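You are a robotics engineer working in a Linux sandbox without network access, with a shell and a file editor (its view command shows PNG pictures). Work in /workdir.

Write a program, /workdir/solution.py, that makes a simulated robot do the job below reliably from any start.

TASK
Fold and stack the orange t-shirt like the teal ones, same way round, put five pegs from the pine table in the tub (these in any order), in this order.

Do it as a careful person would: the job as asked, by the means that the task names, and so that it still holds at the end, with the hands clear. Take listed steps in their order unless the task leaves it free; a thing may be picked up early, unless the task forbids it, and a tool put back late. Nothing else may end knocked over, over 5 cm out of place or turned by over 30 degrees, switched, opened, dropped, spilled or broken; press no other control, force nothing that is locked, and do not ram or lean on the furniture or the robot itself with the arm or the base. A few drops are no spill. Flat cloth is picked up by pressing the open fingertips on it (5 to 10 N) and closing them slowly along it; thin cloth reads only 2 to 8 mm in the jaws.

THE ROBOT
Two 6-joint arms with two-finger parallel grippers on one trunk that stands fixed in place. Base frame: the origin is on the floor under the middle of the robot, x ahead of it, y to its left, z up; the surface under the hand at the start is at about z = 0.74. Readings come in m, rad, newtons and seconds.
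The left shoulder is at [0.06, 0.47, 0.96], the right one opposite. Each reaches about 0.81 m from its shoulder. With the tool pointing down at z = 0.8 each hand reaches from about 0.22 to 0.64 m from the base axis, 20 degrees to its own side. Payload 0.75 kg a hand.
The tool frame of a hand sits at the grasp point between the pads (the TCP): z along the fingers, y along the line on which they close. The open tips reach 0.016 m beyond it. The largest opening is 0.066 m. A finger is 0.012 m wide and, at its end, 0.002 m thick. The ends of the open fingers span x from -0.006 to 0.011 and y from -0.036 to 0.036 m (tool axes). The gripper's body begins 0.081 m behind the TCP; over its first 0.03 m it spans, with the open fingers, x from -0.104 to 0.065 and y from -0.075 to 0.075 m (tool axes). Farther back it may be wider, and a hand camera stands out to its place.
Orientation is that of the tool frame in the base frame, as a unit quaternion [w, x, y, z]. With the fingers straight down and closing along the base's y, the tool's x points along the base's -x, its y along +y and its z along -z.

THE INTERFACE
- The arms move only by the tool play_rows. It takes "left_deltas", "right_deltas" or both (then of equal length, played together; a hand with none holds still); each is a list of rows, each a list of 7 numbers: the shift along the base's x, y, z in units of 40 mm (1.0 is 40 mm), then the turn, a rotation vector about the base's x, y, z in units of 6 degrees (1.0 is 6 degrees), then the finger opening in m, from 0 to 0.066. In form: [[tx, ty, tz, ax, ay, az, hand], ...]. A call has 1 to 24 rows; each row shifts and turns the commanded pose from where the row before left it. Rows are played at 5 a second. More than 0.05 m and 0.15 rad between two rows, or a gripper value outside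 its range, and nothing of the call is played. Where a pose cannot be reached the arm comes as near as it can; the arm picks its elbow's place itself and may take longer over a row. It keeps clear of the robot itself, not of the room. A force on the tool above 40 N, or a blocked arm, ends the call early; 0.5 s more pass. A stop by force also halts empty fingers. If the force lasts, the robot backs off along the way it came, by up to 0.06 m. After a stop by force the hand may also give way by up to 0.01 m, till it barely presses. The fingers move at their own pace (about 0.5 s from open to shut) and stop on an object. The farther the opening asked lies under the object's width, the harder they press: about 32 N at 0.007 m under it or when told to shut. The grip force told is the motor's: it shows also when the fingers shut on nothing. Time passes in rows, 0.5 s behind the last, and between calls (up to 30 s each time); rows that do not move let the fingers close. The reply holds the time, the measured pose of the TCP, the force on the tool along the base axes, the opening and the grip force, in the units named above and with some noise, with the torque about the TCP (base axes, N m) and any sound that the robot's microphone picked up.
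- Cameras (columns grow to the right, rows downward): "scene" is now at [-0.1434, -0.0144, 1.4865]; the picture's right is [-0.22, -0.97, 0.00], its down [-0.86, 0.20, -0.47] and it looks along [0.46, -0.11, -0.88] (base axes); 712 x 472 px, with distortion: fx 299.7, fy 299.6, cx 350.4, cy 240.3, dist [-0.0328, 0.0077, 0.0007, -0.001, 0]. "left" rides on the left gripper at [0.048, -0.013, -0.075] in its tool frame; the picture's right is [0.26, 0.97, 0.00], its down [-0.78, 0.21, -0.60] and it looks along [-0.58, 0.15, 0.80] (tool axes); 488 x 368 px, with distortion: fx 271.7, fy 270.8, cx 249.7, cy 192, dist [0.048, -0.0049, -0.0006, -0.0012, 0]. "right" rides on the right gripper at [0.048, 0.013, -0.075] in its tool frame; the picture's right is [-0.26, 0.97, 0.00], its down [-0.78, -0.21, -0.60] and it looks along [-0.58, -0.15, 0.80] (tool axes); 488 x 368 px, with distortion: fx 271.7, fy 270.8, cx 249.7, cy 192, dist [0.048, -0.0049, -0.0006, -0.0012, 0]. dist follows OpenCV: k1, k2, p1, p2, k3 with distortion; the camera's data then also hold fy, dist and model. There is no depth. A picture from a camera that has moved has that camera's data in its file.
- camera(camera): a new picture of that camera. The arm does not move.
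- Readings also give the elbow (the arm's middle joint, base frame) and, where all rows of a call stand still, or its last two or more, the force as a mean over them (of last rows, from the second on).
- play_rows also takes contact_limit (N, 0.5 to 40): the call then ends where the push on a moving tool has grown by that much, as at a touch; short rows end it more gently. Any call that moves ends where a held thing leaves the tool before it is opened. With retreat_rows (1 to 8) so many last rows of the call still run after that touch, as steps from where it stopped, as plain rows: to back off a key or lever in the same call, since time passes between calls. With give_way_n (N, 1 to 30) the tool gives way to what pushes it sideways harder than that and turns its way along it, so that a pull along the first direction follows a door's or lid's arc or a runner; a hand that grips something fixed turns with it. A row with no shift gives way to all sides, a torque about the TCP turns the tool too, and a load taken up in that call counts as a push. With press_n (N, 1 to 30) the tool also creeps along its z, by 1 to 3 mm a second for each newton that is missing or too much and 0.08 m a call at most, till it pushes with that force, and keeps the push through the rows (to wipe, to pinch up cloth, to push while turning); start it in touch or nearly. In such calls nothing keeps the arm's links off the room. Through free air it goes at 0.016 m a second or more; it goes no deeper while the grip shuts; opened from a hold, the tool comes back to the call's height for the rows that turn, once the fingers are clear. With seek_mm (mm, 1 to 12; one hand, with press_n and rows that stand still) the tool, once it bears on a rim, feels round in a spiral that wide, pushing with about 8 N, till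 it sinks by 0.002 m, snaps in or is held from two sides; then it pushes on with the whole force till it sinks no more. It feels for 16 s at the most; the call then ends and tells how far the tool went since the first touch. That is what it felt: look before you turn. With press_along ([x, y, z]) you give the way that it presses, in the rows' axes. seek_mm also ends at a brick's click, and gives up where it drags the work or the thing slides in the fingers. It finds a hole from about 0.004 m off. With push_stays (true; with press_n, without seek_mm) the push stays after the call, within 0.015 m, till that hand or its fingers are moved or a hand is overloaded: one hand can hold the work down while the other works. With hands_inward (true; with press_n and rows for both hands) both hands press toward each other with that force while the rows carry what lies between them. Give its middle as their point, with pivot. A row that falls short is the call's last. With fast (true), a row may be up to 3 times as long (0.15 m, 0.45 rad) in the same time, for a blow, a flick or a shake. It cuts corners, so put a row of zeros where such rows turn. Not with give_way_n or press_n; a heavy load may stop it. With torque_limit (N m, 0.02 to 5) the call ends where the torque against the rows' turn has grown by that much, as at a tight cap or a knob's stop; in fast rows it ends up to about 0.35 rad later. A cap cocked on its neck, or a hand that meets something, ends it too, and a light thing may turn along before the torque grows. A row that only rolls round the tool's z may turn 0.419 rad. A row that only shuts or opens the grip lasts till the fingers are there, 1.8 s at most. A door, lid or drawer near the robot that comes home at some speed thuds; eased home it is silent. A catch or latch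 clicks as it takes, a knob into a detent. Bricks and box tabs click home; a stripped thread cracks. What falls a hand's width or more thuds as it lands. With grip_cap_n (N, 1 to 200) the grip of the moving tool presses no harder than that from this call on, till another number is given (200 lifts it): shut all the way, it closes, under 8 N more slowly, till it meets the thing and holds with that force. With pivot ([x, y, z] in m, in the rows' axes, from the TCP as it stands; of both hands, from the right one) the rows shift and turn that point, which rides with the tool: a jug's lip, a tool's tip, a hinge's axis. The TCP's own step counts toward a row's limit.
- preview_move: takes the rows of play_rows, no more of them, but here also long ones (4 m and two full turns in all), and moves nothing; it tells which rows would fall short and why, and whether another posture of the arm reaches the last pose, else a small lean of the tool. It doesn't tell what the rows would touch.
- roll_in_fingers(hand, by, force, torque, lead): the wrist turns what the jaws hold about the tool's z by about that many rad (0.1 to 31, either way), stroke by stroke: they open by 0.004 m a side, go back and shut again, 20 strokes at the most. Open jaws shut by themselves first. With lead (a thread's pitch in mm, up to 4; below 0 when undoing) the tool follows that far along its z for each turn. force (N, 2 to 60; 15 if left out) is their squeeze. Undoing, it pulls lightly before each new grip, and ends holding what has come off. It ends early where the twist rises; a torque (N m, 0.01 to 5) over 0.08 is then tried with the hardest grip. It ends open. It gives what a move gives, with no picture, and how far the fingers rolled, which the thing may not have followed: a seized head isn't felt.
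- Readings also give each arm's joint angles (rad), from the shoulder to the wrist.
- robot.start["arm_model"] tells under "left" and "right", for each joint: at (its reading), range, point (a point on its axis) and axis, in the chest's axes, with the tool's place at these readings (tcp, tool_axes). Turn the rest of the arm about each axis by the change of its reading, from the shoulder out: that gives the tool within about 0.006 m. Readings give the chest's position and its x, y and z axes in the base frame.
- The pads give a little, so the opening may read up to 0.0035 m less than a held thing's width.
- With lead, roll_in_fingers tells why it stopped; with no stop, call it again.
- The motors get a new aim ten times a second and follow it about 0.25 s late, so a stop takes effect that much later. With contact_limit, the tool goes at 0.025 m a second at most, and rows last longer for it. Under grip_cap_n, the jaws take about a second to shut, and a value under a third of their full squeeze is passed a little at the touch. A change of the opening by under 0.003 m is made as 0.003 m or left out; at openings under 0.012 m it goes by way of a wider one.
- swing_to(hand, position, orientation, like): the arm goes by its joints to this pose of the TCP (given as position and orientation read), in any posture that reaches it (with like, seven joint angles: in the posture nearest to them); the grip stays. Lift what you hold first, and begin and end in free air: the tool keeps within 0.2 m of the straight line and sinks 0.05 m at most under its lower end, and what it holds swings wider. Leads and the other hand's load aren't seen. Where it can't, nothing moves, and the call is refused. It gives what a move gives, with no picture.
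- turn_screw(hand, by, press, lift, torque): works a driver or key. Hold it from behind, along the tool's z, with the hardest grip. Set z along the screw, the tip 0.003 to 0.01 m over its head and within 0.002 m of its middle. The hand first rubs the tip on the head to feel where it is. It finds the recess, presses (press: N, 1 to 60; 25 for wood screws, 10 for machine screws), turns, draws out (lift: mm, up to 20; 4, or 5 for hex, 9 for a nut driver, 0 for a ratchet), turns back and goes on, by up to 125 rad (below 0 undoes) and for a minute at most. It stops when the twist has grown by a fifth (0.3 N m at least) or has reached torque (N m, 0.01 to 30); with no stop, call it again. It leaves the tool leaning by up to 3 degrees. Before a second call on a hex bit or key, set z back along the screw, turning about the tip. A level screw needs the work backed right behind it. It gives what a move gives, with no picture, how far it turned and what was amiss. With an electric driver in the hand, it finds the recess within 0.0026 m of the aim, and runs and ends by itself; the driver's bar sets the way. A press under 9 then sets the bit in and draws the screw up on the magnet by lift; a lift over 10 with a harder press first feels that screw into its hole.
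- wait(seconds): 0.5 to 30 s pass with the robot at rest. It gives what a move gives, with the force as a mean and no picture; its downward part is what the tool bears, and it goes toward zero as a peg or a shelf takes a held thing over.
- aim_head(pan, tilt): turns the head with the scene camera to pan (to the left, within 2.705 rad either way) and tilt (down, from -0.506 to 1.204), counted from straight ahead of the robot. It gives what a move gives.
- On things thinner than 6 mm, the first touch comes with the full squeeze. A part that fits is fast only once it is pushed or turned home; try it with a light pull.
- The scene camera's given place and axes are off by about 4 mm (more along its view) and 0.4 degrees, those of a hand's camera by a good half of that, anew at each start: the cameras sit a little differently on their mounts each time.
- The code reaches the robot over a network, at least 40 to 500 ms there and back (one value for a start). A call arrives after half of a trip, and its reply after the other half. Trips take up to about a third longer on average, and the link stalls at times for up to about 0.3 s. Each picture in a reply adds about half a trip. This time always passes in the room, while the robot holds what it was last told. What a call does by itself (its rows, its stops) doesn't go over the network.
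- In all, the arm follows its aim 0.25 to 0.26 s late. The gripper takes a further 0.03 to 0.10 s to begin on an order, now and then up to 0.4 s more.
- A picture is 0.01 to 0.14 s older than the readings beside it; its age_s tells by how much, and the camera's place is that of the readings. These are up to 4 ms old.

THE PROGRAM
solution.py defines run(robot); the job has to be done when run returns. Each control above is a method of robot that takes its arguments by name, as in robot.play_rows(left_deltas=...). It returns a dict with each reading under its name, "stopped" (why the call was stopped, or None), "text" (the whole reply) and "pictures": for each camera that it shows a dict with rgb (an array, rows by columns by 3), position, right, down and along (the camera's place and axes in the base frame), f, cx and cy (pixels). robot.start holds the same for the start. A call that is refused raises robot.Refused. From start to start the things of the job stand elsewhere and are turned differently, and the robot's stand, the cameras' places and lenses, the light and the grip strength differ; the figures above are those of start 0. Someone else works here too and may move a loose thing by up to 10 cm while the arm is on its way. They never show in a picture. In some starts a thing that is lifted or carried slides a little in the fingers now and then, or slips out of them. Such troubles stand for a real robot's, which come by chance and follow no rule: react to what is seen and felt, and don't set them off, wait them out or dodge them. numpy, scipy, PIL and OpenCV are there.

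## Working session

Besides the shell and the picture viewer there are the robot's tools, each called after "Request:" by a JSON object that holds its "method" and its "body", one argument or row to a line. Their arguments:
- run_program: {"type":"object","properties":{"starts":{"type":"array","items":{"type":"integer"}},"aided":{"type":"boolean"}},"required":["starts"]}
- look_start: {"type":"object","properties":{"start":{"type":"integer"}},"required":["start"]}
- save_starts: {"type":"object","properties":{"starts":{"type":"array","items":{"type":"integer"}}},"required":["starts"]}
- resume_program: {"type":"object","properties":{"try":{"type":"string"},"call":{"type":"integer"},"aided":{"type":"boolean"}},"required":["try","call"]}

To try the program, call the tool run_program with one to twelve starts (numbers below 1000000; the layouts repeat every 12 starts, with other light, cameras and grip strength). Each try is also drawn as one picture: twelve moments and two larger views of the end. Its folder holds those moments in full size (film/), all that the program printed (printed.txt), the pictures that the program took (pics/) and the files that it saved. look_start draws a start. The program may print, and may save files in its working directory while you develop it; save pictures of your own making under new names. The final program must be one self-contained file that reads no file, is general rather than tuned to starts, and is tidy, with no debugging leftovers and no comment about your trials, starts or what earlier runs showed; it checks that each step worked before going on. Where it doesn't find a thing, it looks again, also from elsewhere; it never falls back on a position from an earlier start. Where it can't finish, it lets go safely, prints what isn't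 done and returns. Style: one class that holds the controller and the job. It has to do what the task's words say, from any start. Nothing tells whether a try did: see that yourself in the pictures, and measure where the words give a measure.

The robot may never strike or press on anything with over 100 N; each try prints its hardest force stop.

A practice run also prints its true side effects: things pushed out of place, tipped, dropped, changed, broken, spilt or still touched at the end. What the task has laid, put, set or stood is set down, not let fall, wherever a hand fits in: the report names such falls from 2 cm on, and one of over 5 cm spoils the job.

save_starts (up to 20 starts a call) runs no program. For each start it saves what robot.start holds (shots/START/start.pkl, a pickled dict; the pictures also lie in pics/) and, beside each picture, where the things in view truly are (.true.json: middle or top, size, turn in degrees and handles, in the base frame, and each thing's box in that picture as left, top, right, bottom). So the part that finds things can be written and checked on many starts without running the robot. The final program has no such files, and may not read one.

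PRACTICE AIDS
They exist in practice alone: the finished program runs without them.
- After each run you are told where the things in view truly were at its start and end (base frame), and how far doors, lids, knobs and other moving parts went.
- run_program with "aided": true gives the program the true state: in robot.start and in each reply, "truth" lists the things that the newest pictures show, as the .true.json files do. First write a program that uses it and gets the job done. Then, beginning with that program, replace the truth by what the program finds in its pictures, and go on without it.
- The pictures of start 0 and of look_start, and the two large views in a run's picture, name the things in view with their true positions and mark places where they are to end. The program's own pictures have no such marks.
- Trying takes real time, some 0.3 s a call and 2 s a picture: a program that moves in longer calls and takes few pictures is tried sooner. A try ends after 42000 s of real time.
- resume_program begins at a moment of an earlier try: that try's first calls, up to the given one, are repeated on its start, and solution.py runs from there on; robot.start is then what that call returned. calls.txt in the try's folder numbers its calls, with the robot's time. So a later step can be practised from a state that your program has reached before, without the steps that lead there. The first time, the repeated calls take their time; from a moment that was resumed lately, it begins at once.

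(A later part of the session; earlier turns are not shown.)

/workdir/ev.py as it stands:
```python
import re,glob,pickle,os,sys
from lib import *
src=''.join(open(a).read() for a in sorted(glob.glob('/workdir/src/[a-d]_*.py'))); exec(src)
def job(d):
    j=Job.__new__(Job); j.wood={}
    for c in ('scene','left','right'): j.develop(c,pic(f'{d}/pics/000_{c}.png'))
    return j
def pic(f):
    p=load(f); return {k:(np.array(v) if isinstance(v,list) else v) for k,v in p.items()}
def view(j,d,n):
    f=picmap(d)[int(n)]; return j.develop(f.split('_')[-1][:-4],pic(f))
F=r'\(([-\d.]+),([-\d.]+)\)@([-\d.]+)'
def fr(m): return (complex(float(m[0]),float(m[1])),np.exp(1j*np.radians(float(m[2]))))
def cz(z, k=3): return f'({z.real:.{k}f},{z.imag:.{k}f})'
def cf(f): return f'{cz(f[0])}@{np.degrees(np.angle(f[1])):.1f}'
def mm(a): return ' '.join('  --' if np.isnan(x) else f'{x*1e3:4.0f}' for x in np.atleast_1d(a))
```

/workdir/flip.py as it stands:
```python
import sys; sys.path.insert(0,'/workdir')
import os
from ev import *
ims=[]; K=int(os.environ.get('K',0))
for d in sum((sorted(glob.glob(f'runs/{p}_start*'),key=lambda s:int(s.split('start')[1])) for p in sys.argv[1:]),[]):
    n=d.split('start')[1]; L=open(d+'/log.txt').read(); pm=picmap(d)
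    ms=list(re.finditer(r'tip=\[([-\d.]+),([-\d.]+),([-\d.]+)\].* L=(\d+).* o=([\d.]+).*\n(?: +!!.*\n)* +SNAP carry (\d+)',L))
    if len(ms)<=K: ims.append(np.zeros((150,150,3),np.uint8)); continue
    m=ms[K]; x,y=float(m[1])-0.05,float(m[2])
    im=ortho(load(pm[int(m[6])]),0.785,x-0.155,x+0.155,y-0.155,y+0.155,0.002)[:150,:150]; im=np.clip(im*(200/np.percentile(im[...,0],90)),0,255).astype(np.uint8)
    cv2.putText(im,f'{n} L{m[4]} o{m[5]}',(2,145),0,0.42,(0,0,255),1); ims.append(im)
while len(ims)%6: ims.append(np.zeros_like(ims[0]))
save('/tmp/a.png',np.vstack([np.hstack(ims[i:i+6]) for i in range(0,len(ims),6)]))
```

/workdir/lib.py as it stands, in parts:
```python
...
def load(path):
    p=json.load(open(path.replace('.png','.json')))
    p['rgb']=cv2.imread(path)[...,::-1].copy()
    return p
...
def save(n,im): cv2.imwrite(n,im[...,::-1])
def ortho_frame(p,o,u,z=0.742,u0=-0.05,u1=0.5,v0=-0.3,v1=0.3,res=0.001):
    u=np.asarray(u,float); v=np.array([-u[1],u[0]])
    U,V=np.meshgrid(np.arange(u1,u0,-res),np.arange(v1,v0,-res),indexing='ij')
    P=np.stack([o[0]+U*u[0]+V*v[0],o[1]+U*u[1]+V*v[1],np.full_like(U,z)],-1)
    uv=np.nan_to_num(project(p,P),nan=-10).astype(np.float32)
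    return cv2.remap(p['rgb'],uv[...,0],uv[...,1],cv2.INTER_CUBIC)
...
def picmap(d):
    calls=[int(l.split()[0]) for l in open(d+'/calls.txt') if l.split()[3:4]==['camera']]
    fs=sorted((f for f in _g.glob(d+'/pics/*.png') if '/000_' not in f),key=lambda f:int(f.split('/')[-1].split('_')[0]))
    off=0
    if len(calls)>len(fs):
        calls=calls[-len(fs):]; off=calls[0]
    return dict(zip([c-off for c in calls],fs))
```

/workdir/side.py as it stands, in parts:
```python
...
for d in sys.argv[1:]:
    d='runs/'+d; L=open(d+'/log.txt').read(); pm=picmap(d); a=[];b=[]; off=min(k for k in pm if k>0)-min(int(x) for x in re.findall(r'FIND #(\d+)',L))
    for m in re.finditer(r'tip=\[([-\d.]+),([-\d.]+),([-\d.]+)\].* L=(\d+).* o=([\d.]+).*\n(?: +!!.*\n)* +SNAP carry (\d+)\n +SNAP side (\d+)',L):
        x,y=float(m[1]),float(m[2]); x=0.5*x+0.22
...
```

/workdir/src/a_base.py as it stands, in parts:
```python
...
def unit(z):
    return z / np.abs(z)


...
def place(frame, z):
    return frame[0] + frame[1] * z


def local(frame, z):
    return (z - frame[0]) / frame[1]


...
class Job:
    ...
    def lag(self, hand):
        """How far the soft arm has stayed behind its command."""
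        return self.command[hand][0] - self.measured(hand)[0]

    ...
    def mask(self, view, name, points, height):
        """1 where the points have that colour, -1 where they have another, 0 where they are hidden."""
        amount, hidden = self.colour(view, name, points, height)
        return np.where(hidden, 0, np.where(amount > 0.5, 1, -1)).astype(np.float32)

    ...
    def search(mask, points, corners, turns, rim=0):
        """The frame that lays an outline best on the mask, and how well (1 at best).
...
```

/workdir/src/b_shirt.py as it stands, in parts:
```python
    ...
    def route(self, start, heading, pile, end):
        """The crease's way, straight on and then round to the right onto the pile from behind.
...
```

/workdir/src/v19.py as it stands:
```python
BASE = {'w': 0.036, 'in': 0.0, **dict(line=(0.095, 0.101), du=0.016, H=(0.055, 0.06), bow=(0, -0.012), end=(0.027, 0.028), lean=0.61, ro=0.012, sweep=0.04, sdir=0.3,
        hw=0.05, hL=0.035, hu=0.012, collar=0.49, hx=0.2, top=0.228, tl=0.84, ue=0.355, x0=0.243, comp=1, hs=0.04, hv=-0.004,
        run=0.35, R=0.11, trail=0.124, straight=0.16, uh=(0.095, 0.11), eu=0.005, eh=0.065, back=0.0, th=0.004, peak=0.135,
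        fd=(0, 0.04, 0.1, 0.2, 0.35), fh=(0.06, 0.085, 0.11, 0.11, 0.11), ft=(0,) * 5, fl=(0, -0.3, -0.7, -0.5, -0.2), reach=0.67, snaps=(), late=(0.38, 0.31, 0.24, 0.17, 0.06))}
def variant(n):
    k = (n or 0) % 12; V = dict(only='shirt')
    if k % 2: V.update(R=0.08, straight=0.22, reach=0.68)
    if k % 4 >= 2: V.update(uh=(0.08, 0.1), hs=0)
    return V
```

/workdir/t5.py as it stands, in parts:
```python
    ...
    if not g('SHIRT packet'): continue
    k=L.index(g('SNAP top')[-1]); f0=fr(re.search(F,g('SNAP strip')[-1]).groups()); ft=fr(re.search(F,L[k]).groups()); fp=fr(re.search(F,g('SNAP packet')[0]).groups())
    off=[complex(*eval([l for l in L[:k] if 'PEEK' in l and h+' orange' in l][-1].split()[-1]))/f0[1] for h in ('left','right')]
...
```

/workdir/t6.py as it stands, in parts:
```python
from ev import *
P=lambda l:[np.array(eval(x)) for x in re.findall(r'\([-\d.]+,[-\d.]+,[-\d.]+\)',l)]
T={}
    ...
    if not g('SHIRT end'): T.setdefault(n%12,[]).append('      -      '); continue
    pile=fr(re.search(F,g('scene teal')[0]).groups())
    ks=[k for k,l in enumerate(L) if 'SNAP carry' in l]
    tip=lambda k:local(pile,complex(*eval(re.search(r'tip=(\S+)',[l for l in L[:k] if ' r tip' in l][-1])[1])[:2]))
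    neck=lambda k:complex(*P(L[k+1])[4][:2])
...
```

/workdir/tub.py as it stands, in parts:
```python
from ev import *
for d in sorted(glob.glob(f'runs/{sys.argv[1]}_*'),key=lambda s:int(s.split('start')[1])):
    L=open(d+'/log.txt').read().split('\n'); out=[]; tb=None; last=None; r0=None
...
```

Request:
{"method": "run_program", "body": {
  "starts": [36,37,38,39,40,41,42,43,44,45,46,47],
  "aided": true
}}

```text
start 36: the program ran to its end; ended at 187 s after 121 calls; force stops 0; side effects: none; picture: runs/025_start36/film.png
truly, at the start (base frame, m): orange t-shirt middle [0.441, -0.265, 0.742], its own corners (two of the hem, then the upper outer ends) [[0.228, -0.454, 0.742], [0.193, -0.123, 0.742], [0.529, -0.001, 0.743], [0.582, -0.504, 0.743]], the middle of its top edge [0.643, -0.243, 0.742], 100% lying open; peg middle [0.304, 0.161, 0.748], turned 112.0 degrees; peg tub top [0.739, 0.26, 0.744], turned 75.0 degrees; peg middle [0.327, -0.06, 0.748], turned -169.0 degrees; peg middle [0.59, 0.117, 0.748], turned -60.0 degrees; peg middle [0.236, 0.002, 0.748], turned 89.0 degrees; peg middle [0.469, 0.12, 0.748], turned -23.0 degrees
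truly, at the end (base frame, m): orange t-shirt middle [0.341, -0.603, 0.793], its own corners (two of the hem, then the upper outer ends) [[0.433, -0.514, 0.777], [0.445, -0.67, 0.789], [0.37, -0.55, 0.796], [0.38, -0.648, 0.793]], the middle of its top edge [0.45, -0.617, 0.783], 28% lying open; peg middle [0.304, 0.161, 0.748], turned 112.0 degrees; peg tub top [0.739, 0.26, 0.744], turned 75.0 degrees; peg middle [0.327, -0.06, 0.748], turned -169.0 degrees; peg middle [0.59, 0.117, 0.748], turned -60.0 degrees; peg middle [0.236, 0.002, 0.748], turned 89.0 degrees; peg middle [0.469, 0.12, 0.748], turned -23.0 degrees; folded teal t-shirt middle [0.356, -0.616, 0.771], turned -90.0 degrees; folded teal t-shirt middle [0.355, -0.613, 0.75], turned -93.0 degrees

start 37: the program ran to its end; ended at 190 s after 128 calls; force stops 0; side effects: none; picture: runs/025_start37/film.png
truly, at the start (base frame, m): orange t-shirt middle [0.441, -0.265, 0.742], its own corners (two of the hem, then the upper outer ends) [[0.228, -0.454, 0.742], [0.193, -0.123, 0.742], [0.529, -0.001, 0.743], [0.582, -0.504, 0.743]], the middle of its top edge [0.643, -0.243, 0.742], 100% lying open; peg middle [0.417, 0.182, 0.748], turned -141.0 degrees; peg tub top [0.699, 0.21, 0.744], turned -175.0 degrees; peg middle [0.51, 0.151, 0.748], turned 153.0 degrees; peg middle [0.346, -0.03, 0.748], turned -105.0 degrees; peg middle [0.472, 0.042, 0.748], turned -131.0 degrees; peg middle [0.368, 0.057, 0.748], turned -48.0 degrees
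truly, at the end (base frame, m): orange t-shirt middle [0.351, -0.655, 0.794], its own corners (two of the hem, then the upper outer ends) [[0.436, -0.564, 0.795], [0.432, -0.722, 0.787], [0.396, -0.605, 0.787], [0.392, -0.682, 0.796]], the middle of its top edge [0.464, -0.638, 0.782], 29% lying open; peg middle [0.417, 0.182, 0.748], turned -141.0 degrees; peg tub top [0.699, 0.21, 0.744], turned -175.0 degrees; peg middle [0.51, 0.151, 0.748], turned 153.0 degrees; peg middle [0.346, -0.03, 0.748], turned -105.0 degrees; peg middle [0.472, 0.042, 0.748], turned -131.0 degrees; peg middle [0.368, 0.057, 0.748], turned -48.0 degrees; folded teal t-shirt middle [0.352, -0.653, 0.771], turned -80.0 degrees; folded teal t-shirt middle [0.359, -0.642, 0.75], turned -83.0 degrees

start 38: the program ran to its end; ended at 210 s after 146 calls; force stops 0; side effects: none; picture: runs/025_start38/film.png
truly, at the start (base frame, m): orange t-shirt middle [0.473, -0.121, 0.742], its own corners (two of the hem, then the upper outer ends) [[0.259, -0.31, 0.742], [0.226, 0.021, 0.742], [0.562, 0.141, 0.743], [0.612, -0.361, 0.743]], the middle of its top edge [0.675, -0.101, 0.742], 100% lying open; peg middle [0.371, 0.347, 0.748], turned 4.0 degrees; peg tub top [0.597, 0.313, 0.744], turned -99.0 degrees; peg middle [0.732, 0.305, 0.748], turned -12.0 degrees; peg middle [0.358, 0.184, 0.748], turned -87.0 degrees; peg middle [0.265, 0.138, 0.748], turned -62.0 degrees; peg middle [0.496, 0.165, 0.748], turned -126.0 degrees; tub middle [0.597, 0.313, 0.762], turned -99.0 degrees
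truly, at the end (base frame, m): orange t-shirt middle [0.355, -0.489, 0.796], its own corners (two of the hem, then the upper outer ends) [[0.428, -0.404, 0.788], [0.432, -0.566, 0.787], [0.393, -0.449, 0.796], [0.403, -0.508, 0.793]], the middle of its top edge [0.458, -0.446, 0.783], 29% lying open; peg middle [0.371, 0.347, 0.748], turned 4.0 degrees; peg tub top [0.597, 0.313, 0.744], turned -99.0 degrees; peg middle [0.732, 0.305, 0.748], turned -12.0 degrees; peg middle [0.358, 0.184, 0.748], turned -87.0 degrees; peg middle [0.265, 0.138, 0.748], turned -62.0 degrees; peg middle [0.496, 0.165, 0.748], turned -126.0 degrees; folded teal t-shirt middle [0.373, -0.501, 0.771], turned -86.0 degrees; folded teal t-shirt middle [0.374, -0.496, 0.75], turned -89.0 degrees

start 39: the program ran to its end; ended at 217 s after 127 calls; force stops 0; side effects: none; picture: runs/025_start39/film.png
truly, at the start (base frame, m): orange t-shirt middle [0.506, -0.167, 0.742], its own corners (two of the hem, then the upper outer ends) [[0.296, -0.36, 0.742], [0.256, -0.03, 0.742], [0.59, 0.097, 0.743], [0.65, -0.404, 0.743]], the middle of its top edge [0.707, -0.143, 0.742], 100% lying open; peg middle [0.361, 0.119, 0.748], turned 0.0 degrees; peg tub top [0.693, 0.413, 0.744], turned 105.0 degrees; peg middle [0.285, 0.066, 0.748], turned -93.0 degrees; peg middle [0.308, 0.221, 0.748], turned 75.0 degrees; peg middle [0.645, 0.145, 0.748], turned -155.0 degrees; peg middle [0.531, 0.216, 0.748], turned -158.0 degrees; tub middle [0.693, 0.413, 0.762], turned 105.0 degrees
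truly, at the end (base frame, m): orange t-shirt middle [0.472, -0.551, 0.795], its own corners (two of the hem, then the upper outer ends) [[0.569, -0.562, 0.789], [0.534, -0.644, 0.767], [0.512, -0.512, 0.795], [0.488, -0.608, 0.797]], the middle of its top edge [0.578, -0.579, 0.783], 27% lying open; peg middle [0.361, 0.119, 0.748], turned 0.0 degrees; peg tub top [0.693, 0.413, 0.744], turned 105.0 degrees; peg middle [0.285, 0.066, 0.748], turned -93.0 degrees; peg middle [0.308, 0.221, 0.748], turned 75.0 degrees; peg middle [0.645, 0.145, 0.748], turned -155.0 degrees; peg middle [0.531, 0.216, 0.748], turned -158.0 degrees; folded teal t-shirt middle [0.492, -0.535, 0.771], turned -100.0 degrees; folded teal t-shirt middle [0.49, -0.536, 0.75], turned -102.0 degrees
truly, parts that move: top dark chest of drawers dark drawer slides from 0 (shut) to 313 (open) mm: 0 at the start, 0 to 0 on the way, 0 at the end

start 40: the program ran to its end; ended at 176 s after 121 calls; force stops 0; side effects: none; picture: runs/025_start40/film.png
truly, at the start (base frame, m): orange t-shirt middle [0.441, -0.064, 0.742], its own corners (two of the hem, then the upper outer ends) [[0.228, -0.254, 0.742], [0.193, 0.077, 0.742], [0.529, 0.199, 0.743], [0.582, -0.303, 0.743]], the middle of its top edge [0.643, -0.043, 0.742], 100% lying open; peg middle [0.445, 0.352, 0.748], turned -130.0 degrees; peg tub top [0.696, 0.247, 0.744], turned -69.0 degrees; peg middle [0.225, 0.296, 0.748], turned -3.0 degrees; peg middle [0.305, 0.368, 0.748], turned 87.0 degrees; peg middle [0.444, 0.209, 0.748], turned 23.0 degrees; peg middle [0.63, 0.395, 0.748], turned 106.0 degrees; tub middle [0.696, 0.247, 0.762], turned -69.0 degrees
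truly, at the end (base frame, m): orange t-shirt middle [0.331, -0.385, 0.795], its own corners (two of the hem, then the upper outer ends) [[0.432, -0.323, 0.787], [0.428, -0.44, 0.79], [0.372, -0.355, 0.789], [0.372, -0.422, 0.793]], the middle of its top edge [0.439, -0.386, 0.783], 27% lying open; peg middle [0.445, 0.352, 0.748], turned -130.0 degrees; peg tub top [0.696, 0.247, 0.744], turned -69.0 degrees; peg middle [0.225, 0.296, 0.748], turned -3.0 degrees; peg middle [0.305, 0.368, 0.748], turned 87.0 degrees; peg middle [0.444, 0.209, 0.748], turned 23.0 degrees; peg middle [0.63, 0.395, 0.748], turned 106.0 degrees; folded teal t-shirt middle [0.336, -0.394, 0.771], turned -93.0 degrees; folded teal t-shirt middle [0.334, -0.393, 0.75], turned -95.0 degrees

start 41: the program ran to its end; ended at 186 s after 110 calls; force stops 0; side effects: none; picture: runs/025_start41/film.png
truly, at the start (base frame, m): orange t-shirt middle [0.43, -0.168, 0.742], its own corners (two of the hem, then the upper outer ends) [[0.209, -0.348, 0.742], [0.189, -0.016, 0.742], [0.529, 0.091, 0.743], [0.56, -0.412, 0.743]], the middle of its top edge [0.632, -0.155, 0.742], 100% lying open; peg middle [0.568, 0.142, 0.748], turned 24.0 degrees; peg tub top [0.572, 0.384, 0.744], turned 38.0 degrees; peg middle [0.341, 0.242, 0.748], turned -97.0 degrees; peg middle [0.289, 0.104, 0.748], turned -61.0 degrees; peg middle [0.696, 0.165, 0.748], turned 57.0 degrees; peg middle [0.255, 0.244, 0.748], turned 159.0 degrees; tub middle [0.572, 0.384, 0.762], turned 38.0 degrees
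truly, at the end (base frame, m): orange t-shirt middle [0.359, -0.52, 0.798], its own corners (two of the hem, then the upper outer ends) [[0.457, -0.504, 0.783], [0.439, -0.618, 0.793], [0.401, -0.486, 0.803], [0.416, -0.552, 0.791]], the middle of its top edge [0.477, -0.511, 0.783], 28% lying open; peg middle [0.568, 0.142, 0.748], turned 24.0 degrees; peg tub top [0.572, 0.384, 0.744], turned 38.0 degrees; peg middle [0.341, 0.242, 0.748], turned -97.0 degrees; peg middle [0.289, 0.104, 0.748], turned -61.0 degrees; peg middle [0.696, 0.165, 0.748], turned 57.0 degrees; peg middle [0.255, 0.244, 0.748], turned 159.0 degrees; folded teal t-shirt middle [0.368, -0.522, 0.771], turned -94.0 degrees; folded teal t-shirt middle [0.367, -0.523, 0.75], turned -96.0 degrees; tub middle [0.572, 0.384, 0.762], turned 38.0 degrees

start 42: the program ran to its end; ended at 203 s after 128 calls; force stops 0; side effects: none; picture: runs/025_start42/film.png
truly, at the start (base frame, m): orange t-shirt middle [0.47, -0.166, 0.742], its own corners (two of the hem, then the upper outer ends) [[0.266, -0.365, 0.742], [0.216, -0.036, 0.742], [0.545, 0.1, 0.742], [0.621, -0.399, 0.743]], the middle of its top edge [0.67, -0.136, 0.742], 100% lying open; peg middle [0.349, 0.16, 0.748], turned 10.0 degrees; peg tub top [0.754, 0.379, 0.744], turned -99.0 degrees; peg middle [0.421, 0.223, 0.748], turned 171.0 degrees; peg middle [0.351, 0.246, 0.748], turned -96.0 degrees; peg middle [0.622, 0.283, 0.748], turned 161.0 degrees; peg middle [0.461, 0.147, 0.748], turned -156.0 degrees
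truly, at the end (base frame, m): orange t-shirt middle [0.325, -0.488, 0.795], its own corners (two of the hem, then the upper outer ends) [[0.366, -0.395, 0.786], [0.423, -0.546, 0.792], [0.381, -0.459, 0.788], [0.32, -0.524, 0.793]], the middle of its top edge [0.452, -0.48, 0.775], 28% lying open; peg middle [0.349, 0.16, 0.748], turned 10.0 degrees; peg tub top [0.754, 0.379, 0.744], turned -99.0 degrees; peg middle [0.421, 0.223, 0.748], turned 171.0 degrees; peg middle [0.351, 0.246, 0.748], turned -96.0 degrees; peg middle [0.622, 0.283, 0.748], turned 161.0 degrees; peg middle [0.461, 0.147, 0.748], turned -156.0 degrees; folded teal t-shirt middle [0.333, -0.502, 0.771], turned -89.0 degrees; folded teal t-shirt middle [0.331, -0.499, 0.75], turned -91.0 degrees

start 43: the program ran to its end; ended at 191 s after 119 calls; force stops 0; side effects: none; picture: runs/025_start43/film.png
truly, at the start (base frame, m): orange t-shirt middle [0.456, -0.265, 0.742], its own corners (two of the hem, then the upper outer ends) [[0.253, -0.466, 0.742], [0.201, -0.137, 0.742], [0.53, 0.002, 0.743], [0.609, -0.497, 0.743]], the middle of its top edge [0.656, -0.234, 0.742], 100% lying open; peg middle [0.279, -0.047, 0.748], turned 59.0 degrees; peg tub top [0.727, 0.302, 0.744], turned -100.0 degrees; peg middle [0.403, 0.048, 0.748], turned -93.0 degrees; peg middle [0.268, 0.188, 0.748], turned -10.0 degrees; peg middle [0.536, 0.031, 0.748], turned -4.0 degrees; peg middle [0.574, 0.121, 0.748], turned 94.0 degrees
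truly, at the end (base frame, m): orange t-shirt middle [0.358, -0.634, 0.793], its own corners (two of the hem, then the upper outer ends) [[0.457, -0.558, 0.763], [0.453, -0.725, 0.795], [0.4, -0.603, 0.787], [0.396, -0.673, 0.791]], the middle of its top edge [0.465, -0.652, 0.786], 28% lying open; peg middle [0.276, -0.046, 0.748], turned 61.0 degrees; peg tub top [0.727, 0.302, 0.744], turned -100.0 degrees; peg middle [0.403, 0.048, 0.748], turned -93.0 degrees; peg middle [0.268, 0.188, 0.748], turned -10.0 degrees; peg middle [0.536, 0.031, 0.748], turned -4.0 degrees; peg middle [0.574, 0.121, 0.748], turned 94.0 degrees; folded teal t-shirt middle [0.367, -0.649, 0.771], turned -97.0 degrees; folded teal t-shirt middle [0.365, -0.651, 0.75], turned -99.0 degrees
truly, parts that move: top dark chest of drawers dark drawer slides from 0 (shut) to 313 (open) mm: 0 at the start, 0 to 0 on the way, 0 at the end

start 44: the program ran to its end; ended at 207 s after 116 calls; force stops 0; side effects: none; picture: runs/025_start44/film.png
truly, at the start (base frame, m): orange t-shirt middle [0.441, -0.265, 0.742], its own corners (two of the hem, then the upper outer ends) [[0.228, -0.454, 0.742], [0.193, -0.123, 0.742], [0.529, -0.001, 0.743], [0.582, -0.504, 0.743]], the middle of its top edge [0.643, -0.243, 0.742], 100% lying open; peg middle [0.479, 0.058, 0.748], turned 35.0 degrees; peg tub top [0.687, 0.298, 0.744], turned 105.0 degrees; peg middle [0.379, 0.184, 0.748], turned -112.0 degrees; peg middle [0.361, 0.087, 0.748], turned -169.0 degrees; peg middle [0.577, 0.062, 0.748], turned 154.0 degrees; peg middle [0.347, 0.01, 0.748], turned 170.0 degrees; tub middle [0.687, 0.298, 0.762], turned 105.0 degrees
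truly, at the end (base frame, m): orange t-shirt middle [0.351, -0.631, 0.793], its own corners (two of the hem, then the upper outer ends) [[0.416, -0.507, 0.775], [0.454, -0.676, 0.788], [0.38, -0.586, 0.787], [0.396, -0.651, 0.791]], the middle of its top edge [0.455, -0.612, 0.784], 29% lying open; peg middle [0.479, 0.058, 0.748], turned 35.0 degrees; peg tub top [0.687, 0.298, 0.744], turned 105.0 degrees; peg middle [0.379, 0.184, 0.748], turned -112.0 degrees; peg middle [0.361, 0.087, 0.748], turned -169.0 degrees; peg middle [0.577, 0.062, 0.748], turned 154.0 degrees; peg middle [0.347, 0.01, 0.748], turned 170.0 degrees; folded teal t-shirt middle [0.36, -0.629, 0.771], turned -72.0 degrees; folded teal t-shirt middle [0.358, -0.623, 0.75], turned -74.0 degrees

start 45: the program ran to its end; ended at 224 s after 133 calls; force stops 0; side effects: none; picture: runs/025_start45/film.png
truly, at the start (base frame, m): orange t-shirt middle [0.441, -0.065, 0.742], its own corners (two of the hem, then the upper outer ends) [[0.228, -0.254, 0.742], [0.193, 0.077, 0.742], [0.529, 0.199, 0.743], [0.582, -0.304, 0.743]], the middle of its top edge [0.643, -0.043, 0.742], 100% lying open; peg middle [0.477, 0.252, 0.748], turned -14.0 degrees; peg tub top [0.485, 0.381, 0.744], turned 180.0 degrees; peg middle [0.682, 0.378, 0.748], turned 17.0 degrees; peg middle [0.317, 0.33, 0.748], turned 176.0 degrees; peg middle [0.281, 0.264, 0.748], turned -143.0 degrees; peg middle [0.63, 0.251, 0.748], turned 26.0 degrees; tub middle [0.485, 0.381, 0.762], turned 180.0 degrees
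truly, at the end (base frame, m): orange t-shirt middle [0.399, -0.439, 0.796], its own corners (two of the hem, then the upper outer ends) [[0.482, -0.353, 0.787], [0.509, -0.474, 0.792], [0.447, -0.434, 0.786], [0.452, -0.47, 0.801]], the middle of its top edge [0.499, -0.399, 0.783], 28% lying open; peg middle [0.477, 0.252, 0.748], turned -14.0 degrees; peg tub top [0.485, 0.381, 0.744], turned 180.0 degrees; peg middle [0.682, 0.378, 0.748], turned 17.0 degrees; peg middle [0.317, 0.33, 0.748], turned 176.0 degrees; peg middle [0.281, 0.264, 0.748], turned -143.0 degrees; peg middle [0.63, 0.251, 0.748], turned 26.0 degrees; folded teal t-shirt middle [0.408, -0.443, 0.771], turned -78.0 degrees; folded teal t-shirt middle [0.408, -0.434, 0.75], turned -81.0 degrees; tub middle [0.485, 0.381, 0.762], turned 180.0 degrees

start 46: the program ran to its end; ended at 188 s after 132 calls; force stops 0; side effects: none; picture: runs/025_start46/film.png
truly, at the start (base frame, m): orange t-shirt middle [0.488, -0.175, 0.742], its own corners (two of the hem, then the upper outer ends) [[0.275, -0.364, 0.742], [0.24, -0.033, 0.742], [0.576, 0.088, 0.743], [0.628, -0.414, 0.743]], the middle of its top edge [0.69, -0.153, 0.742], 100% lying open; peg middle [0.234, 0.299, 0.748], turned -171.0 degrees; peg tub top [0.745, 0.326, 0.744], turned 103.0 degrees; peg middle [0.57, 0.427, 0.748], turned 174.0 degrees; peg middle [0.42, 0.201, 0.748], turned -153.0 degrees; peg middle [0.536, 0.246, 0.748], turned -16.0 degrees; peg middle [0.606, 0.146, 0.748], turned -41.0 degrees; tub middle [0.745, 0.326, 0.762], turned 103.0 degrees
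truly, at the end (base frame, m): orange t-shirt middle [0.36, -0.553, 0.796], its own corners (two of the hem, then the upper outer ends) [[0.452, -0.46, 0.788], [0.44, -0.606, 0.787], [0.379, -0.582, 0.796], [0.405, -0.581, 0.811]], the middle of its top edge [0.47, -0.527, 0.783], 28% lying open; peg middle [0.234, 0.299, 0.748], turned -171.0 degrees; peg tub top [0.745, 0.326, 0.744], turned 103.0 degrees; peg middle [0.57, 0.427, 0.748], turned 174.0 degrees; peg middle [0.42, 0.201, 0.748], turned -153.0 degrees; peg middle [0.536, 0.246, 0.748], turned -16.0 degrees; peg middle [0.606, 0.146, 0.748], turned -41.0 degrees; folded teal t-shirt middle [0.375, -0.564, 0.771], turned -87.0 degrees; folded teal t-shirt middle [0.375, -0.559, 0.75], turned -89.0 degrees
truly, parts that move: top dark chest of drawers dark drawer slides from 0 (shut) to 313 (open) mm: 0 at the start, 0 to 0 on the way, 0 at the end

start 47: the program ran to its end; ended at 181 s after 117 calls; force stops 0; side effects: none; picture: runs/025_start47/film.png
truly, at the start (base frame, m): orange t-shirt middle [0.491, -0.215, 0.742], its own corners (two of the hem, then the upper outer ends) [[0.278, -0.404, 0.742], [0.243, -0.073, 0.742], [0.579, 0.048, 0.743], [0.632, -0.454, 0.743]], the middle of its top edge [0.693, -0.193, 0.742], 100% lying open; peg middle [0.353, 0.138, 0.748], turned 177.0 degrees; peg tub top [0.721, 0.288, 0.744], turned -30.0 degrees; peg middle [0.286, 0.235, 0.748], turned -139.0 degrees; peg middle [0.578, 0.211, 0.748], turned -39.0 degrees; peg middle [0.542, 0.136, 0.748], turned 166.0 degrees; peg middle [0.299, 0.037, 0.748], turned 115.0 degrees; tub middle [0.721, 0.288, 0.762], turned -30.0 degrees
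truly, at the end (base frame, m): orange t-shirt middle [0.399, -0.577, 0.796], its own corners (two of the hem, then the upper outer ends) [[0.481, -0.496, 0.791], [0.484, -0.597, 0.788], [0.436, -0.559, 0.786], [0.449, -0.594, 0.799]], the middle of its top edge [0.5, -0.523, 0.783], 27% lying open; peg middle [0.353, 0.138, 0.748], turned 177.0 degrees; peg tub top [0.721, 0.288, 0.744], turned -30.0 degrees; peg middle [0.286, 0.235, 0.748], turned -139.0 degrees; peg middle [0.578, 0.211, 0.748], turned -39.0 degrees; peg middle [0.542, 0.136, 0.748], turned 166.0 degrees; peg middle [0.299, 0.037, 0.748], turned 115.0 degrees; folded teal t-shirt middle [0.403, -0.59, 0.771], turned -75.0 degrees; folded teal t-shirt middle [0.408, -0.579, 0.75], turned -78.0 degrees
```

```bash
cd /workdir; python3 rep.py 025 end | cut -d'|' -f1; rm -f /tmp/e.png; RES=0.0014 python3 sn.py /tmp/e.png 025 all end 6; python3 flip.py 025; python3 -c "
import cv2,numpy as np
a=cv2.imread('/tmp/e.png');b=cv2.imread('/tmp/a.png');b=np.hstack([b[:150],b[150:]]);b=cv2.resize(b,(a.shape[1],150*a.shape[1]//b.shape[1]),interpolation=cv2.INTER_AREA);cv2.imwrite('/tmp/e.png',np.vstack([a,b]))"
```

```text
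36 pile 1,-12 0.9 edges near/far/r/l 8,-10,14,5 rot -1 size 196,180 top 42 hem-neck -19,-4 neck v 1 
37 pile -6,9 2.0 edges near/far/r/l 20,1,-4,-7 rot 1 size 196,186 top 47 hem-neck -17,-43 neck v 0 
38 pile 8,5 1.3 edges near/far/r/l -2,-11,32,3 rot 10 size 205,160 top 38 hem-neck -28,-32 neck v 51 
39 pile 14,7 0.3 edges near/far/r/l 11,-10,-9,-24 rot -8 size 193,174 top 42 hem-neck -12,-31 neck v -28 
40 pile -9,1 0.3 edges near/far/r/l 16,-4,19,3 rot 4 size 195,173 top 41 hem-neck -10,-8 neck v 14 
41 pile 14,1 0.9 edges near/far/r/l 14,-5,12,-0 rot 6 size 195,176 top 43 hem-neck -21,-29 neck v 20 
42 pile -19,-1 0.7 edges near/far/r/l 14,12,16,-5 rot -0 size 213,167 top 51 hem-neck -86,-30 neck v 22 
43 pile 3,1 0.8 edges near/far/r/l 8,-11,13,9 rot 2 size 196,185 top 41 hem-neck -20,-2 neck v 10 
44 pile 6,4 1.9 edges near/far/r/l 15,-8,3,7 rot -2 size 191,193 top 38 hem-neck -8,-19 neck v -10 
45 pile 13,-4 1.5 edges near/far/r/l 9,-16,3,4 rot 5 size 190,190 top 40 hem-neck -9,-4 neck v 27 
46 pile 3,7 1.1 edges near/far/r/l 4,-12,20,12 rot 9 size 198,181 top 42 hem-neck -16,-33 neck v 34 
47 pile -4,-11 1.5 edges near/far/r/l 20,2,24,3 rot 10 size 196,168 top 38 hem-neck -13,-33 neck v 43 
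```

View /tmp/e.png

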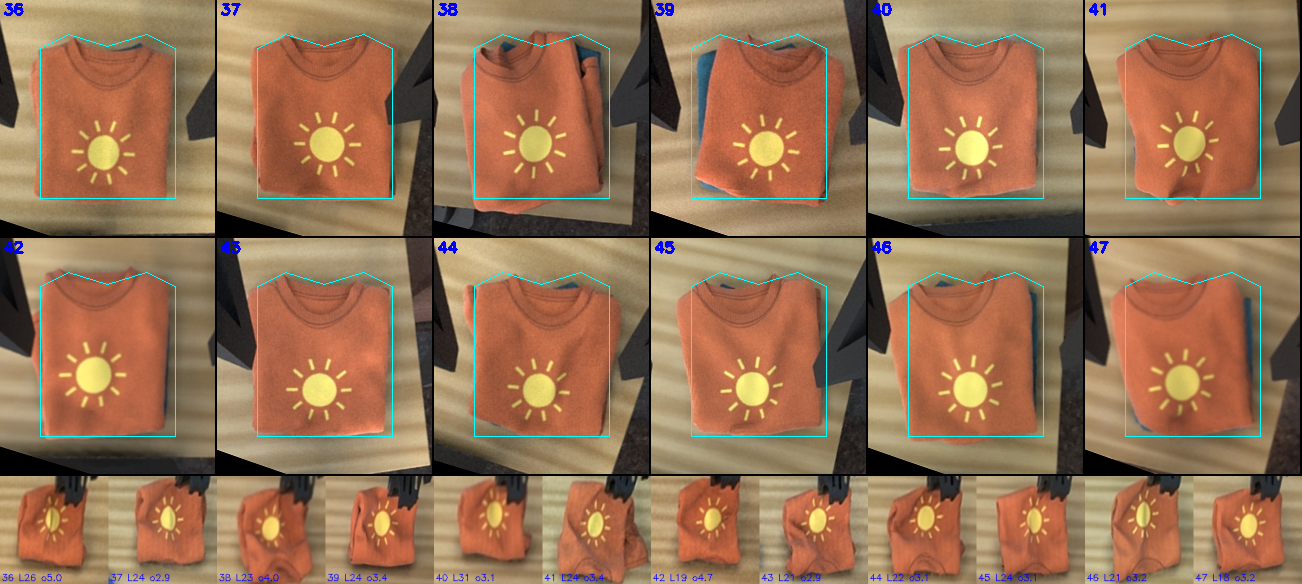

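```bash
cd /workdir; cat > t7.py <<'EOF'
from ev import *
P=lambda l:[np.array(eval(x)) for x in re.findall(r'\([-\d.]+,[-\d.]+,[-\d.]+\)',l)]
rows=[]
for d in sorted(glob.glob(f'runs/{sys.argv[1]}_*'),key=lambda s:(s[:8],int(s.split('start')[1]))):
    L=open(d+'/log.txt').read().split('\n'); g=lambda k:[l for l in L if k in l]; n=d.split('start')[1]; pm=picmap(d)
    pile=fr(re.search(F,g('scene teal')[0]).groups())
    ks=[k for k,l in enumerate(L) if 'SNAP carry' in l]
    tip=lambda k:local(pile,complex(*eval(re.search(r'tip=(\S+)',[l for l in L[:k] if ' r tip' in l][-1])[1])[:2]))
    pt=lambda k,j:complex(*P(L[k+1])[j][:2]); s=lambda z:f'{z.real*1e3:4.0f},{z.imag*1e3:4.0f}'
    print(n,'|'.join(f'h{s(tip(k))} n{s(pt(k,4))} m{pt(k,5).imag*1e3:4.0f}' for k in ks[2:6]+ks[-1:]))
    if n in sys.argv[2].split(','):
        row=[]
        for k in ks[2:]:
            p=load(pm[int(L[k].split()[-1])]); u=pile[1]
            im=ortho_frame(p,np.array([pile[0].real,pile[0].imag]),np.array([u.real,u.imag]),0.75,0.36,0.8,-0.22,0.22,0.0024).astype(float); im=np.clip(im*200/np.percentile(im[...,0],90),0,255).astype(np.uint8)
            z=pt(k,4); cv2.circle(im,(int((.22-z.imag)/.0024),int((.8-z.real)/.0024)),2,(0,0,255),-1); cv2.putText(im,n,(3,14),0,0.5,(0,0,255),1); row.append(im)
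        rows.append(np.hstack(row))
if rows: save('/tmp/a.png',np.vstack(rows))
EOF
rm /tmp/a.png; python3 t7.py 025 36,38,39,45,46
```

```text
36 h 605, -41 n 677, 103 m  11|h 535, -57 n 659,  47 m -16|h 471, -47 n 618,  -1 m -26|h 412,  -8 n 557, -32 m -13|h 240,   1 n 432, -11 m   1
37 h 587, -60 n 692,  89 m  -6|h 524, -57 n 675,  43 m -21|h 468,  -9 n 641,   9 m  -3|h 403,  -0 n 580,   9 m   2|h 233,   8 n 445,   9 m   8
38 h 600, -26 n 614, 150 m  35|h 534, -41 n 613, 117 m  11|h 467, -29 n 607,  80 m   2|h 408,   4 n 575,  39 m   4|h 237,  14 n 434,  56 m  16
39 h 563,  25 n 504, 192 m  90|h 531, -19 n 545, 159 m  48|h 477, -51 n 574,  90 m  -2|h 400, -47 n 556,  12 m -33|h 252,  12 n 444, -21 m -12
40 h 518, -41 n 620,  82 m   3|h 518, -41 n 620,  82 m   3|h 463, -34 n 600,  42 m  -5|h 399,  -5 n 551,   6 m  -1|h 233,   9 n 430,  14 m  10
41 h 610, -56 n 649, 116 m  -0|h 544, -61 n 647,  74 m -22|h 480, -29 n 634,  36 m -17|h 424,   3 n 593,  15 m  -3|h 251,   5 n 458,  22 m   1
42 h 594, -24 n 624, 159 m  36|h 529, -47 n 624, 107 m   3|h 461, -36 n 608,  60 m  -5|h 402,   2 n 570,  23 m   9|h 232,  10 n 437,  21 m  13
43 h 598, -40 n 648, 125 m  24|h 530, -53 n 645,  70 m  -4|h 470, -35 n 621,  27 m -10|h 418,  13 n 573,   3 m   8|h 243,  14 n 437,  11 m  14
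44 h 592, -33 n 658, 111 m  20|h 536, -50 n 652,  73 m  -1|h 466, -43 n 616,  16 m -18|h 413,  -2 n 569, -16 m  -5|h 242,   8 n 439,  -7 m   4
45 h 597, -37 n 601, 136 m  26|h 541, -63 n 607,  93 m  -9|h 477, -52 n 599,  58 m -19|h 415, -11 n 573,  16 m -11|h 250,   4 n 448,  23 m   1
46 h 596, -21 n 622, 158 m  45|h 531, -42 n 622, 114 m  12|h 463, -31 n 606,  71 m  -0|h 405,   9 n 570,  28 m   8|h 234,  16 n 436,  41 m  18
47 h 593, -56 n 627, 126 m  13|h 521, -64 n 633,  82 m -10|h 464, -43 n 621,  49 m -14|h 409,   5 n 585,  20 m  -1|h 239,   4 n 443,  32 m   3
```

View /tmp/a.png

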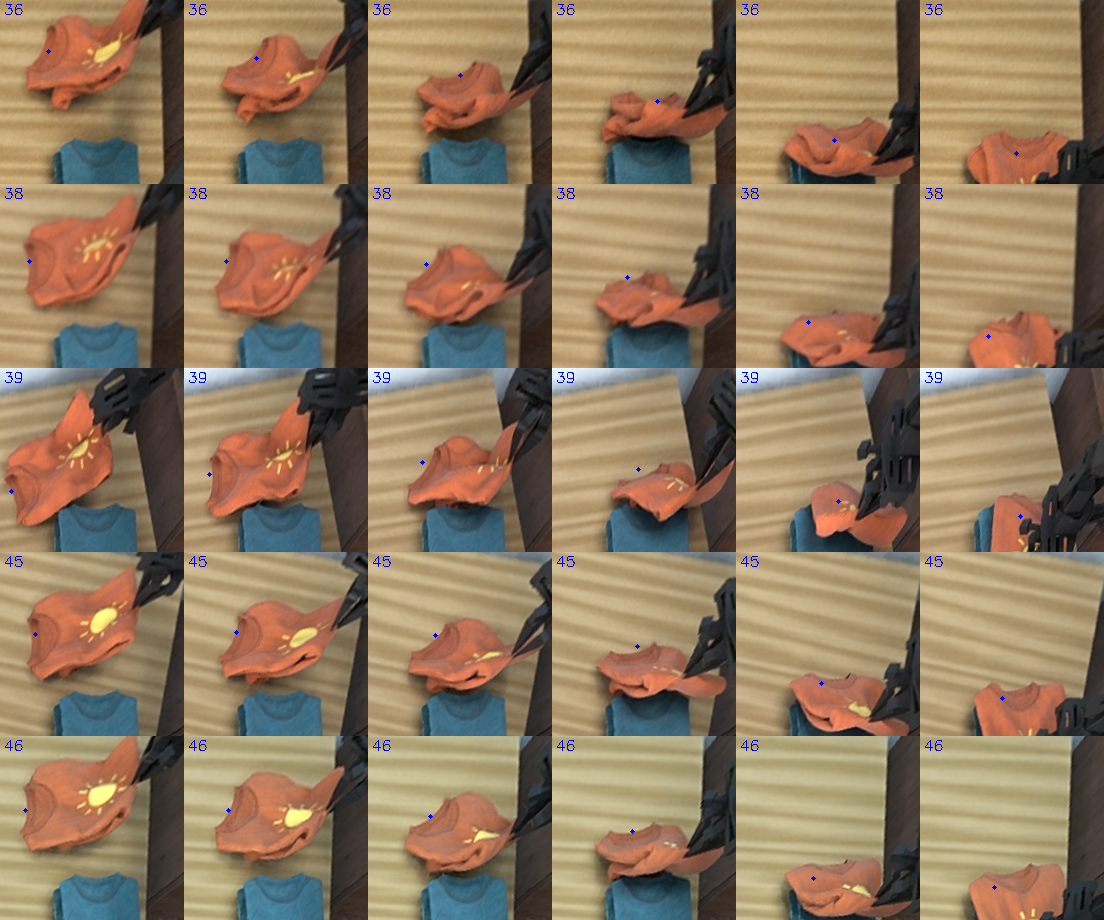

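```bash
cd /workdir; cat ev.py; cat > t8.py <<'EOF'
from ev import *
from scipy.optimize import minimize_scalar
P=lambda l:[np.array(eval(x)) for x in re.findall(r'\([-\d.]+,[-\d.]+,[-\d.]+\)',l)]
def trials(pre,vf):
  ns={}; exec(open(vf).read(),ns)
  for d in sorted(glob.glob(f'runs/{pre}_*'),key=lambda s:(s[:8],int(s.split('start')[1]))):
    L=open(d+'/log.txt').read().split('\n'); g=lambda k:[l for l in L if k in l]; n=int(d.split('start')[1])
    pile=fr(re.search(F,g('scene teal')[0]).groups()); fp=fr(re.search(F,g('SNAP packet')[0]).groups())
    j=Job.__new__(Job); j.V={'reach':.67,**ns['BASE'],**ns['variant'](n)}
    ks=[k for k,l in enumerate(L) if 'SNAP carry' in l]
    tip=lambda k:complex(*eval(re.search(r'tip=(\S+)',[l for l in L[:k] if ' r tip' in l][-1])[1])[:2])
    ka=L.index(g('aside')[-1]); end=place(pile,complex(L[ka].split()[-1]))
    way=j.route(tip(ka),fp[1],pile,end); T=way[2][-1]
    ds=np.maximum.accumulate([.35,way[2][21],*(T-np.array(j.V.get('late',(.13,.06) if pre=='019' else (.13,)))),T])
    pt=lambda k,i:place(pile,complex(*P(L[k+1])[i][:2]))
    yield d,n,L,ks,pile,way,ds,np.array([tip(k) for k in ks]),np.array([pt(k,4) for k in ks]),np.array([pt(k,5) for k in ks])
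def sim(way,ds,th,Lt):
    out=[th]; 
    for a,b in zip(ds[:-1],ds[1:]):
        p=np.interp(np.linspace(a,b,40),way[2],way[0])
        for dp in np.diff(p): th+=(dp*np.exp(-1j*th)).imag/Lt
        out.append(th)
    return np.array(out)
if __name__=='__main__':
  for d,n,L,ks,pile,way,ds,tips,necks,mids in trials('025','src/v19.py'):
    nom=np.unwrap(np.angle(np.interp(ds,way[2],way[1]))); off=1j*pile[1]*(local(pile,way[0][-1]).imag)*0
    th=np.unwrap(np.angle(tips-off-necks)); r=minimize_scalar(lambda x:((sim(way,ds,th[0],x)-th)[:6]**2).sum(),bounds=(.05,.3))
    print(n,'lag',np.round(np.degrees(th-nom)).astype(int),f'L={r.x:.3f} res',np.round(np.degrees(th-sim(way,ds,th[0],r.x))).astype(int),'dist',mm(abs(tips-necks)[1:6]),'hand dv',mm(((tips-np.interp(ds,way[2],way[0]))/pile[1]).imag[2:]))
EOF
python3 t8.py
```

```text
import re,glob,pickle,os,sys
from lib import *
src=''.join(open(a).read() for a in sorted(glob.glob('/workdir/src/[a-d]_*.py'))); exec(src)
def job(d):
    j=Job.__new__(Job); j.wood={}
    for c in ('scene','left','right'): j.develop(c,pic(f'{d}/pics/000_{c}.png'))
    return j
def pic(f):
    p=load(f); return {k:(np.array(v) if isinstance(v,list) else v) for k,v in p.items()}
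def view(j,d,n):
    f=picmap(d)[int(n)]; return j.develop(f.split('_')[-1][:-4],pic(f))
F=r'\(([-\d.]+),([-\d.]+)\)@([-\d.]+)'
def fr(m): return (complex(float(m[0]),float(m[1])),np.exp(1j*np.radians(float(m[2]))))
def cz(z, k=3): return f'({z.real:.{k}f},{z.imag:.{k}f})'
def cf(f): return f'{cz(f[0])}@{np.degrees(np.angle(f[1])):.1f}'
def mm(a): return ' '.join('  --' if np.isnan(x) else f'{x*1e3:4.0f}' for x in np.atleast_1d(a))
36 lag [  4 -12 -13 -12 -10 -13  -4  -4] L=0.090 res [  0 -11  -6  -1   3   1   0  -1] dist  164  161  162  154  147 hand dv   -1    2    1    3   -2    4
37 lag [ 4 -9 -7 -2 -2  3  0  0] L=0.120 res [ 0 -9 -6  0  1  4  1  1] dist  178  182  181  174  177 hand dv    3   -4    3   -4    1    4
38 lag [ 1  3 10 11 10  8 12 12] L=0.150 res [ 0 -1  2  3  0 -3  7  8] dist  181  177  177  177  171 hand dv   -3    1    3   -2   -3    1
39 lag [ -3 -10 -10 -12 -15 -22 -13 -10] L=0.082 res [ 0 -9 -9 -2  2 -2  9  1] dist  177  177  179  171  167 hand dv    1    1    0    3   -1   -1
40 lag [26 -7 -7 -5 -2 -3 -1  1] L=0.110 res [ 0 -3 -3 -1  3  3  1  3] dist  160  160  160  157  152 hand dv    1    2    3   -2   -1   -2
41 lag [ 2 -2  3  6  4  4  5  5] L=0.134 res [ 0 -3  1  2 -1 -1  3  3] dist  185  176  169  167  169 hand dv    1    0    3   -1   -4    1
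42 lag [19  0  5  6  6  4  4  3] L=0.133 res [ 0 -4  0  2  1 -1  2  2] dist  187  186  181  176  169 hand dv    5    1    0    1   -4    2
43 lag [-1 -7 -8 -8 -5 -4 -2 -1] L=0.111 res [ 0 -7 -5 -3  1  3  0  1] dist  175  173  168  163  155 hand dv    1    2    0   -0   -1    1
44 lag [-3 -8 -8 -5 -6 -9 -4 -4] L=0.102 res [ 0 -6 -6  0  1  0  0 -3] dist  158  158  169  161  157 hand dv    5    3   -1    3   -2    5
45 lag [ 6 -3 -1  5  7  2  5  6] L=0.130 res [ 0 -5 -3  2  4 -2  3  5] dist  169  173  169  164  160 hand dv    3    0    1    1   -5   -0
46 lag [-1  1  6  8  8  3  7  7] L=0.142 res [ 0  0  2  3  2 -4  3  5] dist  180  181  180  176  167 hand dv    2   -0   -0    2    0    2
47 lag [-1 -1  2  2  7  5  9  8] L=0.136 res [ 0 -2  0 -2  2  0  6  6] dist  185  185  184  182  176 hand dv    1    1   -2    4   -2    3
```

```bash
cd /workdir; cat > t9.py <<'EOF'
from t8 import *
R={}
for d,n,L,ks,pile,way,ds,tips,necks,mids in trials('025','src/v19.py'):
    j=job(d); nom=unit(np.interp(ds,way[2],way[1])); lag=np.degrees(np.angle((tips-necks)/nom))
    for i in (2,3,4):
        v=view(j,d,L[ks[i]].split()[-1]); a=np.linspace(-1.1,1.1,111); r=np.arange(0.08,0.25,0.003)[:,None]
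        m=j.mask(v,'orange',tips[i]-nom[i]*r*np.exp(1j*a),0.01)>0
        row=[lag[i],lag[-1]]
        for r0 in (0.11,0.135): row.append(np.degrees((m*(r>r0)*a).sum()/(m*(r>r0)).sum()))
        far=np.median((m*r).max(0)[abs(a)<0.45])
        for b0,b1 in ((0.05,0),(0.035,0.01),(0.025,-0.03)):
            w=m*(r>far-b0)*(r<far-b1); row.append(np.degrees((w*a).sum()/w.sum()))
        w=m*(r>far-.035)*(r<far-.01); row.append(np.degrees(np.median(np.broadcast_to(a,w.shape)[w])))
        R.setdefault(i,[]).append(row+[far*1e3])
for i,r in R.items():
    r=np.array(r); print(i); print(np.round(r.T).astype(int)); print('bias',np.round((r[:,2:-1]-r[:,:1]).mean(0),1),'sd',np.round((r[:,2:-1]-r[:,:1]).std(0),1),'corr final',np.round(np.corrcoef(r.T)[1],2))
EOF
python3 t9.py
```

```text
2
[[-13  -7  10 -10  -7   3   5  -8  -8  -1   6   2]
 [ -4   0  12 -10   1   5   3  -1  -4   6   7   8]
 [-11 -15   6 -11 -10   6  -6 -12  -6  -2  -7  -4]
 [-12 -17   9  -8 -11  11  -4 -15  -8   0  -7  -2]
 [-13 -16   9 -10 -12   9  -5 -16  -8  -1  -6   0]
 [-16 -16  10  -9 -14  11  -5 -19 -11  -1  -5   1]
 [-13 -17  10  -5 -10  14  -3 -16  -9   3  -5   4]
 [-16 -16  10  -9 -14  10  -5 -18 -11  -1  -5   1]
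 [182 185 182 182 164 182 194 185 170 188 188 206]]
bias [-3.6 -2.9 -3.3 -3.8 -1.4 -3.8] sd [4.7 5.3 4.8 5.3 6.1 5.2] corr final [0.87 1.   0.64 0.62 0.68 0.69 0.62 0.7  0.4 ]
3
[[-12  -2  11 -12  -5   6   6  -8  -5   5   8   2]
 [ -4   0  12 -10   1   5   3  -1  -4   6   7   8]
 [ -7 -12   5 -15  -8   4  -4 -11  -7   4  -7  -1]
 [ -8 -13   9 -13  -8   8  -2 -14  -9   7  -6   1]
 [ -8 -12   9 -15  -9   4  -3 -13  -9   4  -6   1]
 [-11 -11   9 -15 -12   6  -3 -15 -12   3  -3   2]
 [ -9 -11  10 -10  -8   8  -1 -16 -10   8  -5   6]
 [-11 -11   9 -15 -11   6  -3 -15 -11   3  -3   2]
 [182 185 179 179 164 167 194 179 179 176 188 200]]
bias [-4.5 -3.7 -4.5 -4.7 -2.8 -4.8] sd [4.9 5.2 4.5 4.  5.6 4. ] corr final [0.9  1.   0.78 0.76 0.84 0.85 0.75 0.86 0.19]
4
[[-10  -2  10 -15  -2   4   6  -5  -6   7   8   7]
 [ -4   0  12 -10   1   5   3  -1  -4   6   7   8]
 [ -3 -12   1 -20  -6  -2  -3 -10  -7   5  -7   3]
 [ -3 -12   4 -19  -5  -2  -1 -14 -10   7  -8   6]
 [ -3 -11   4 -21  -8  -3  -1 -10  -9   4  -7   6]
 [ -4 -10   6 -21 -10  -4  -2 -11 -11   3  -6   6]
 [ -5 -11   4 -19  -5  -2   1 -16 -12   9  -6  10]
 [ -5 -10   6 -21  -9  -5  -1 -11 -11   3  -6   6]
 [170 179 179 161 161 161 191 170 170 167 185 191]]
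bias [-5.1 -4.7 -5.  -5.4 -4.4 -5.5] sd [5.3 5.5 5.  4.5 5.4 4.5] corr final [0.96 1.   0.77 0.77 0.82 0.86 0.79 0.86 0.51]
```

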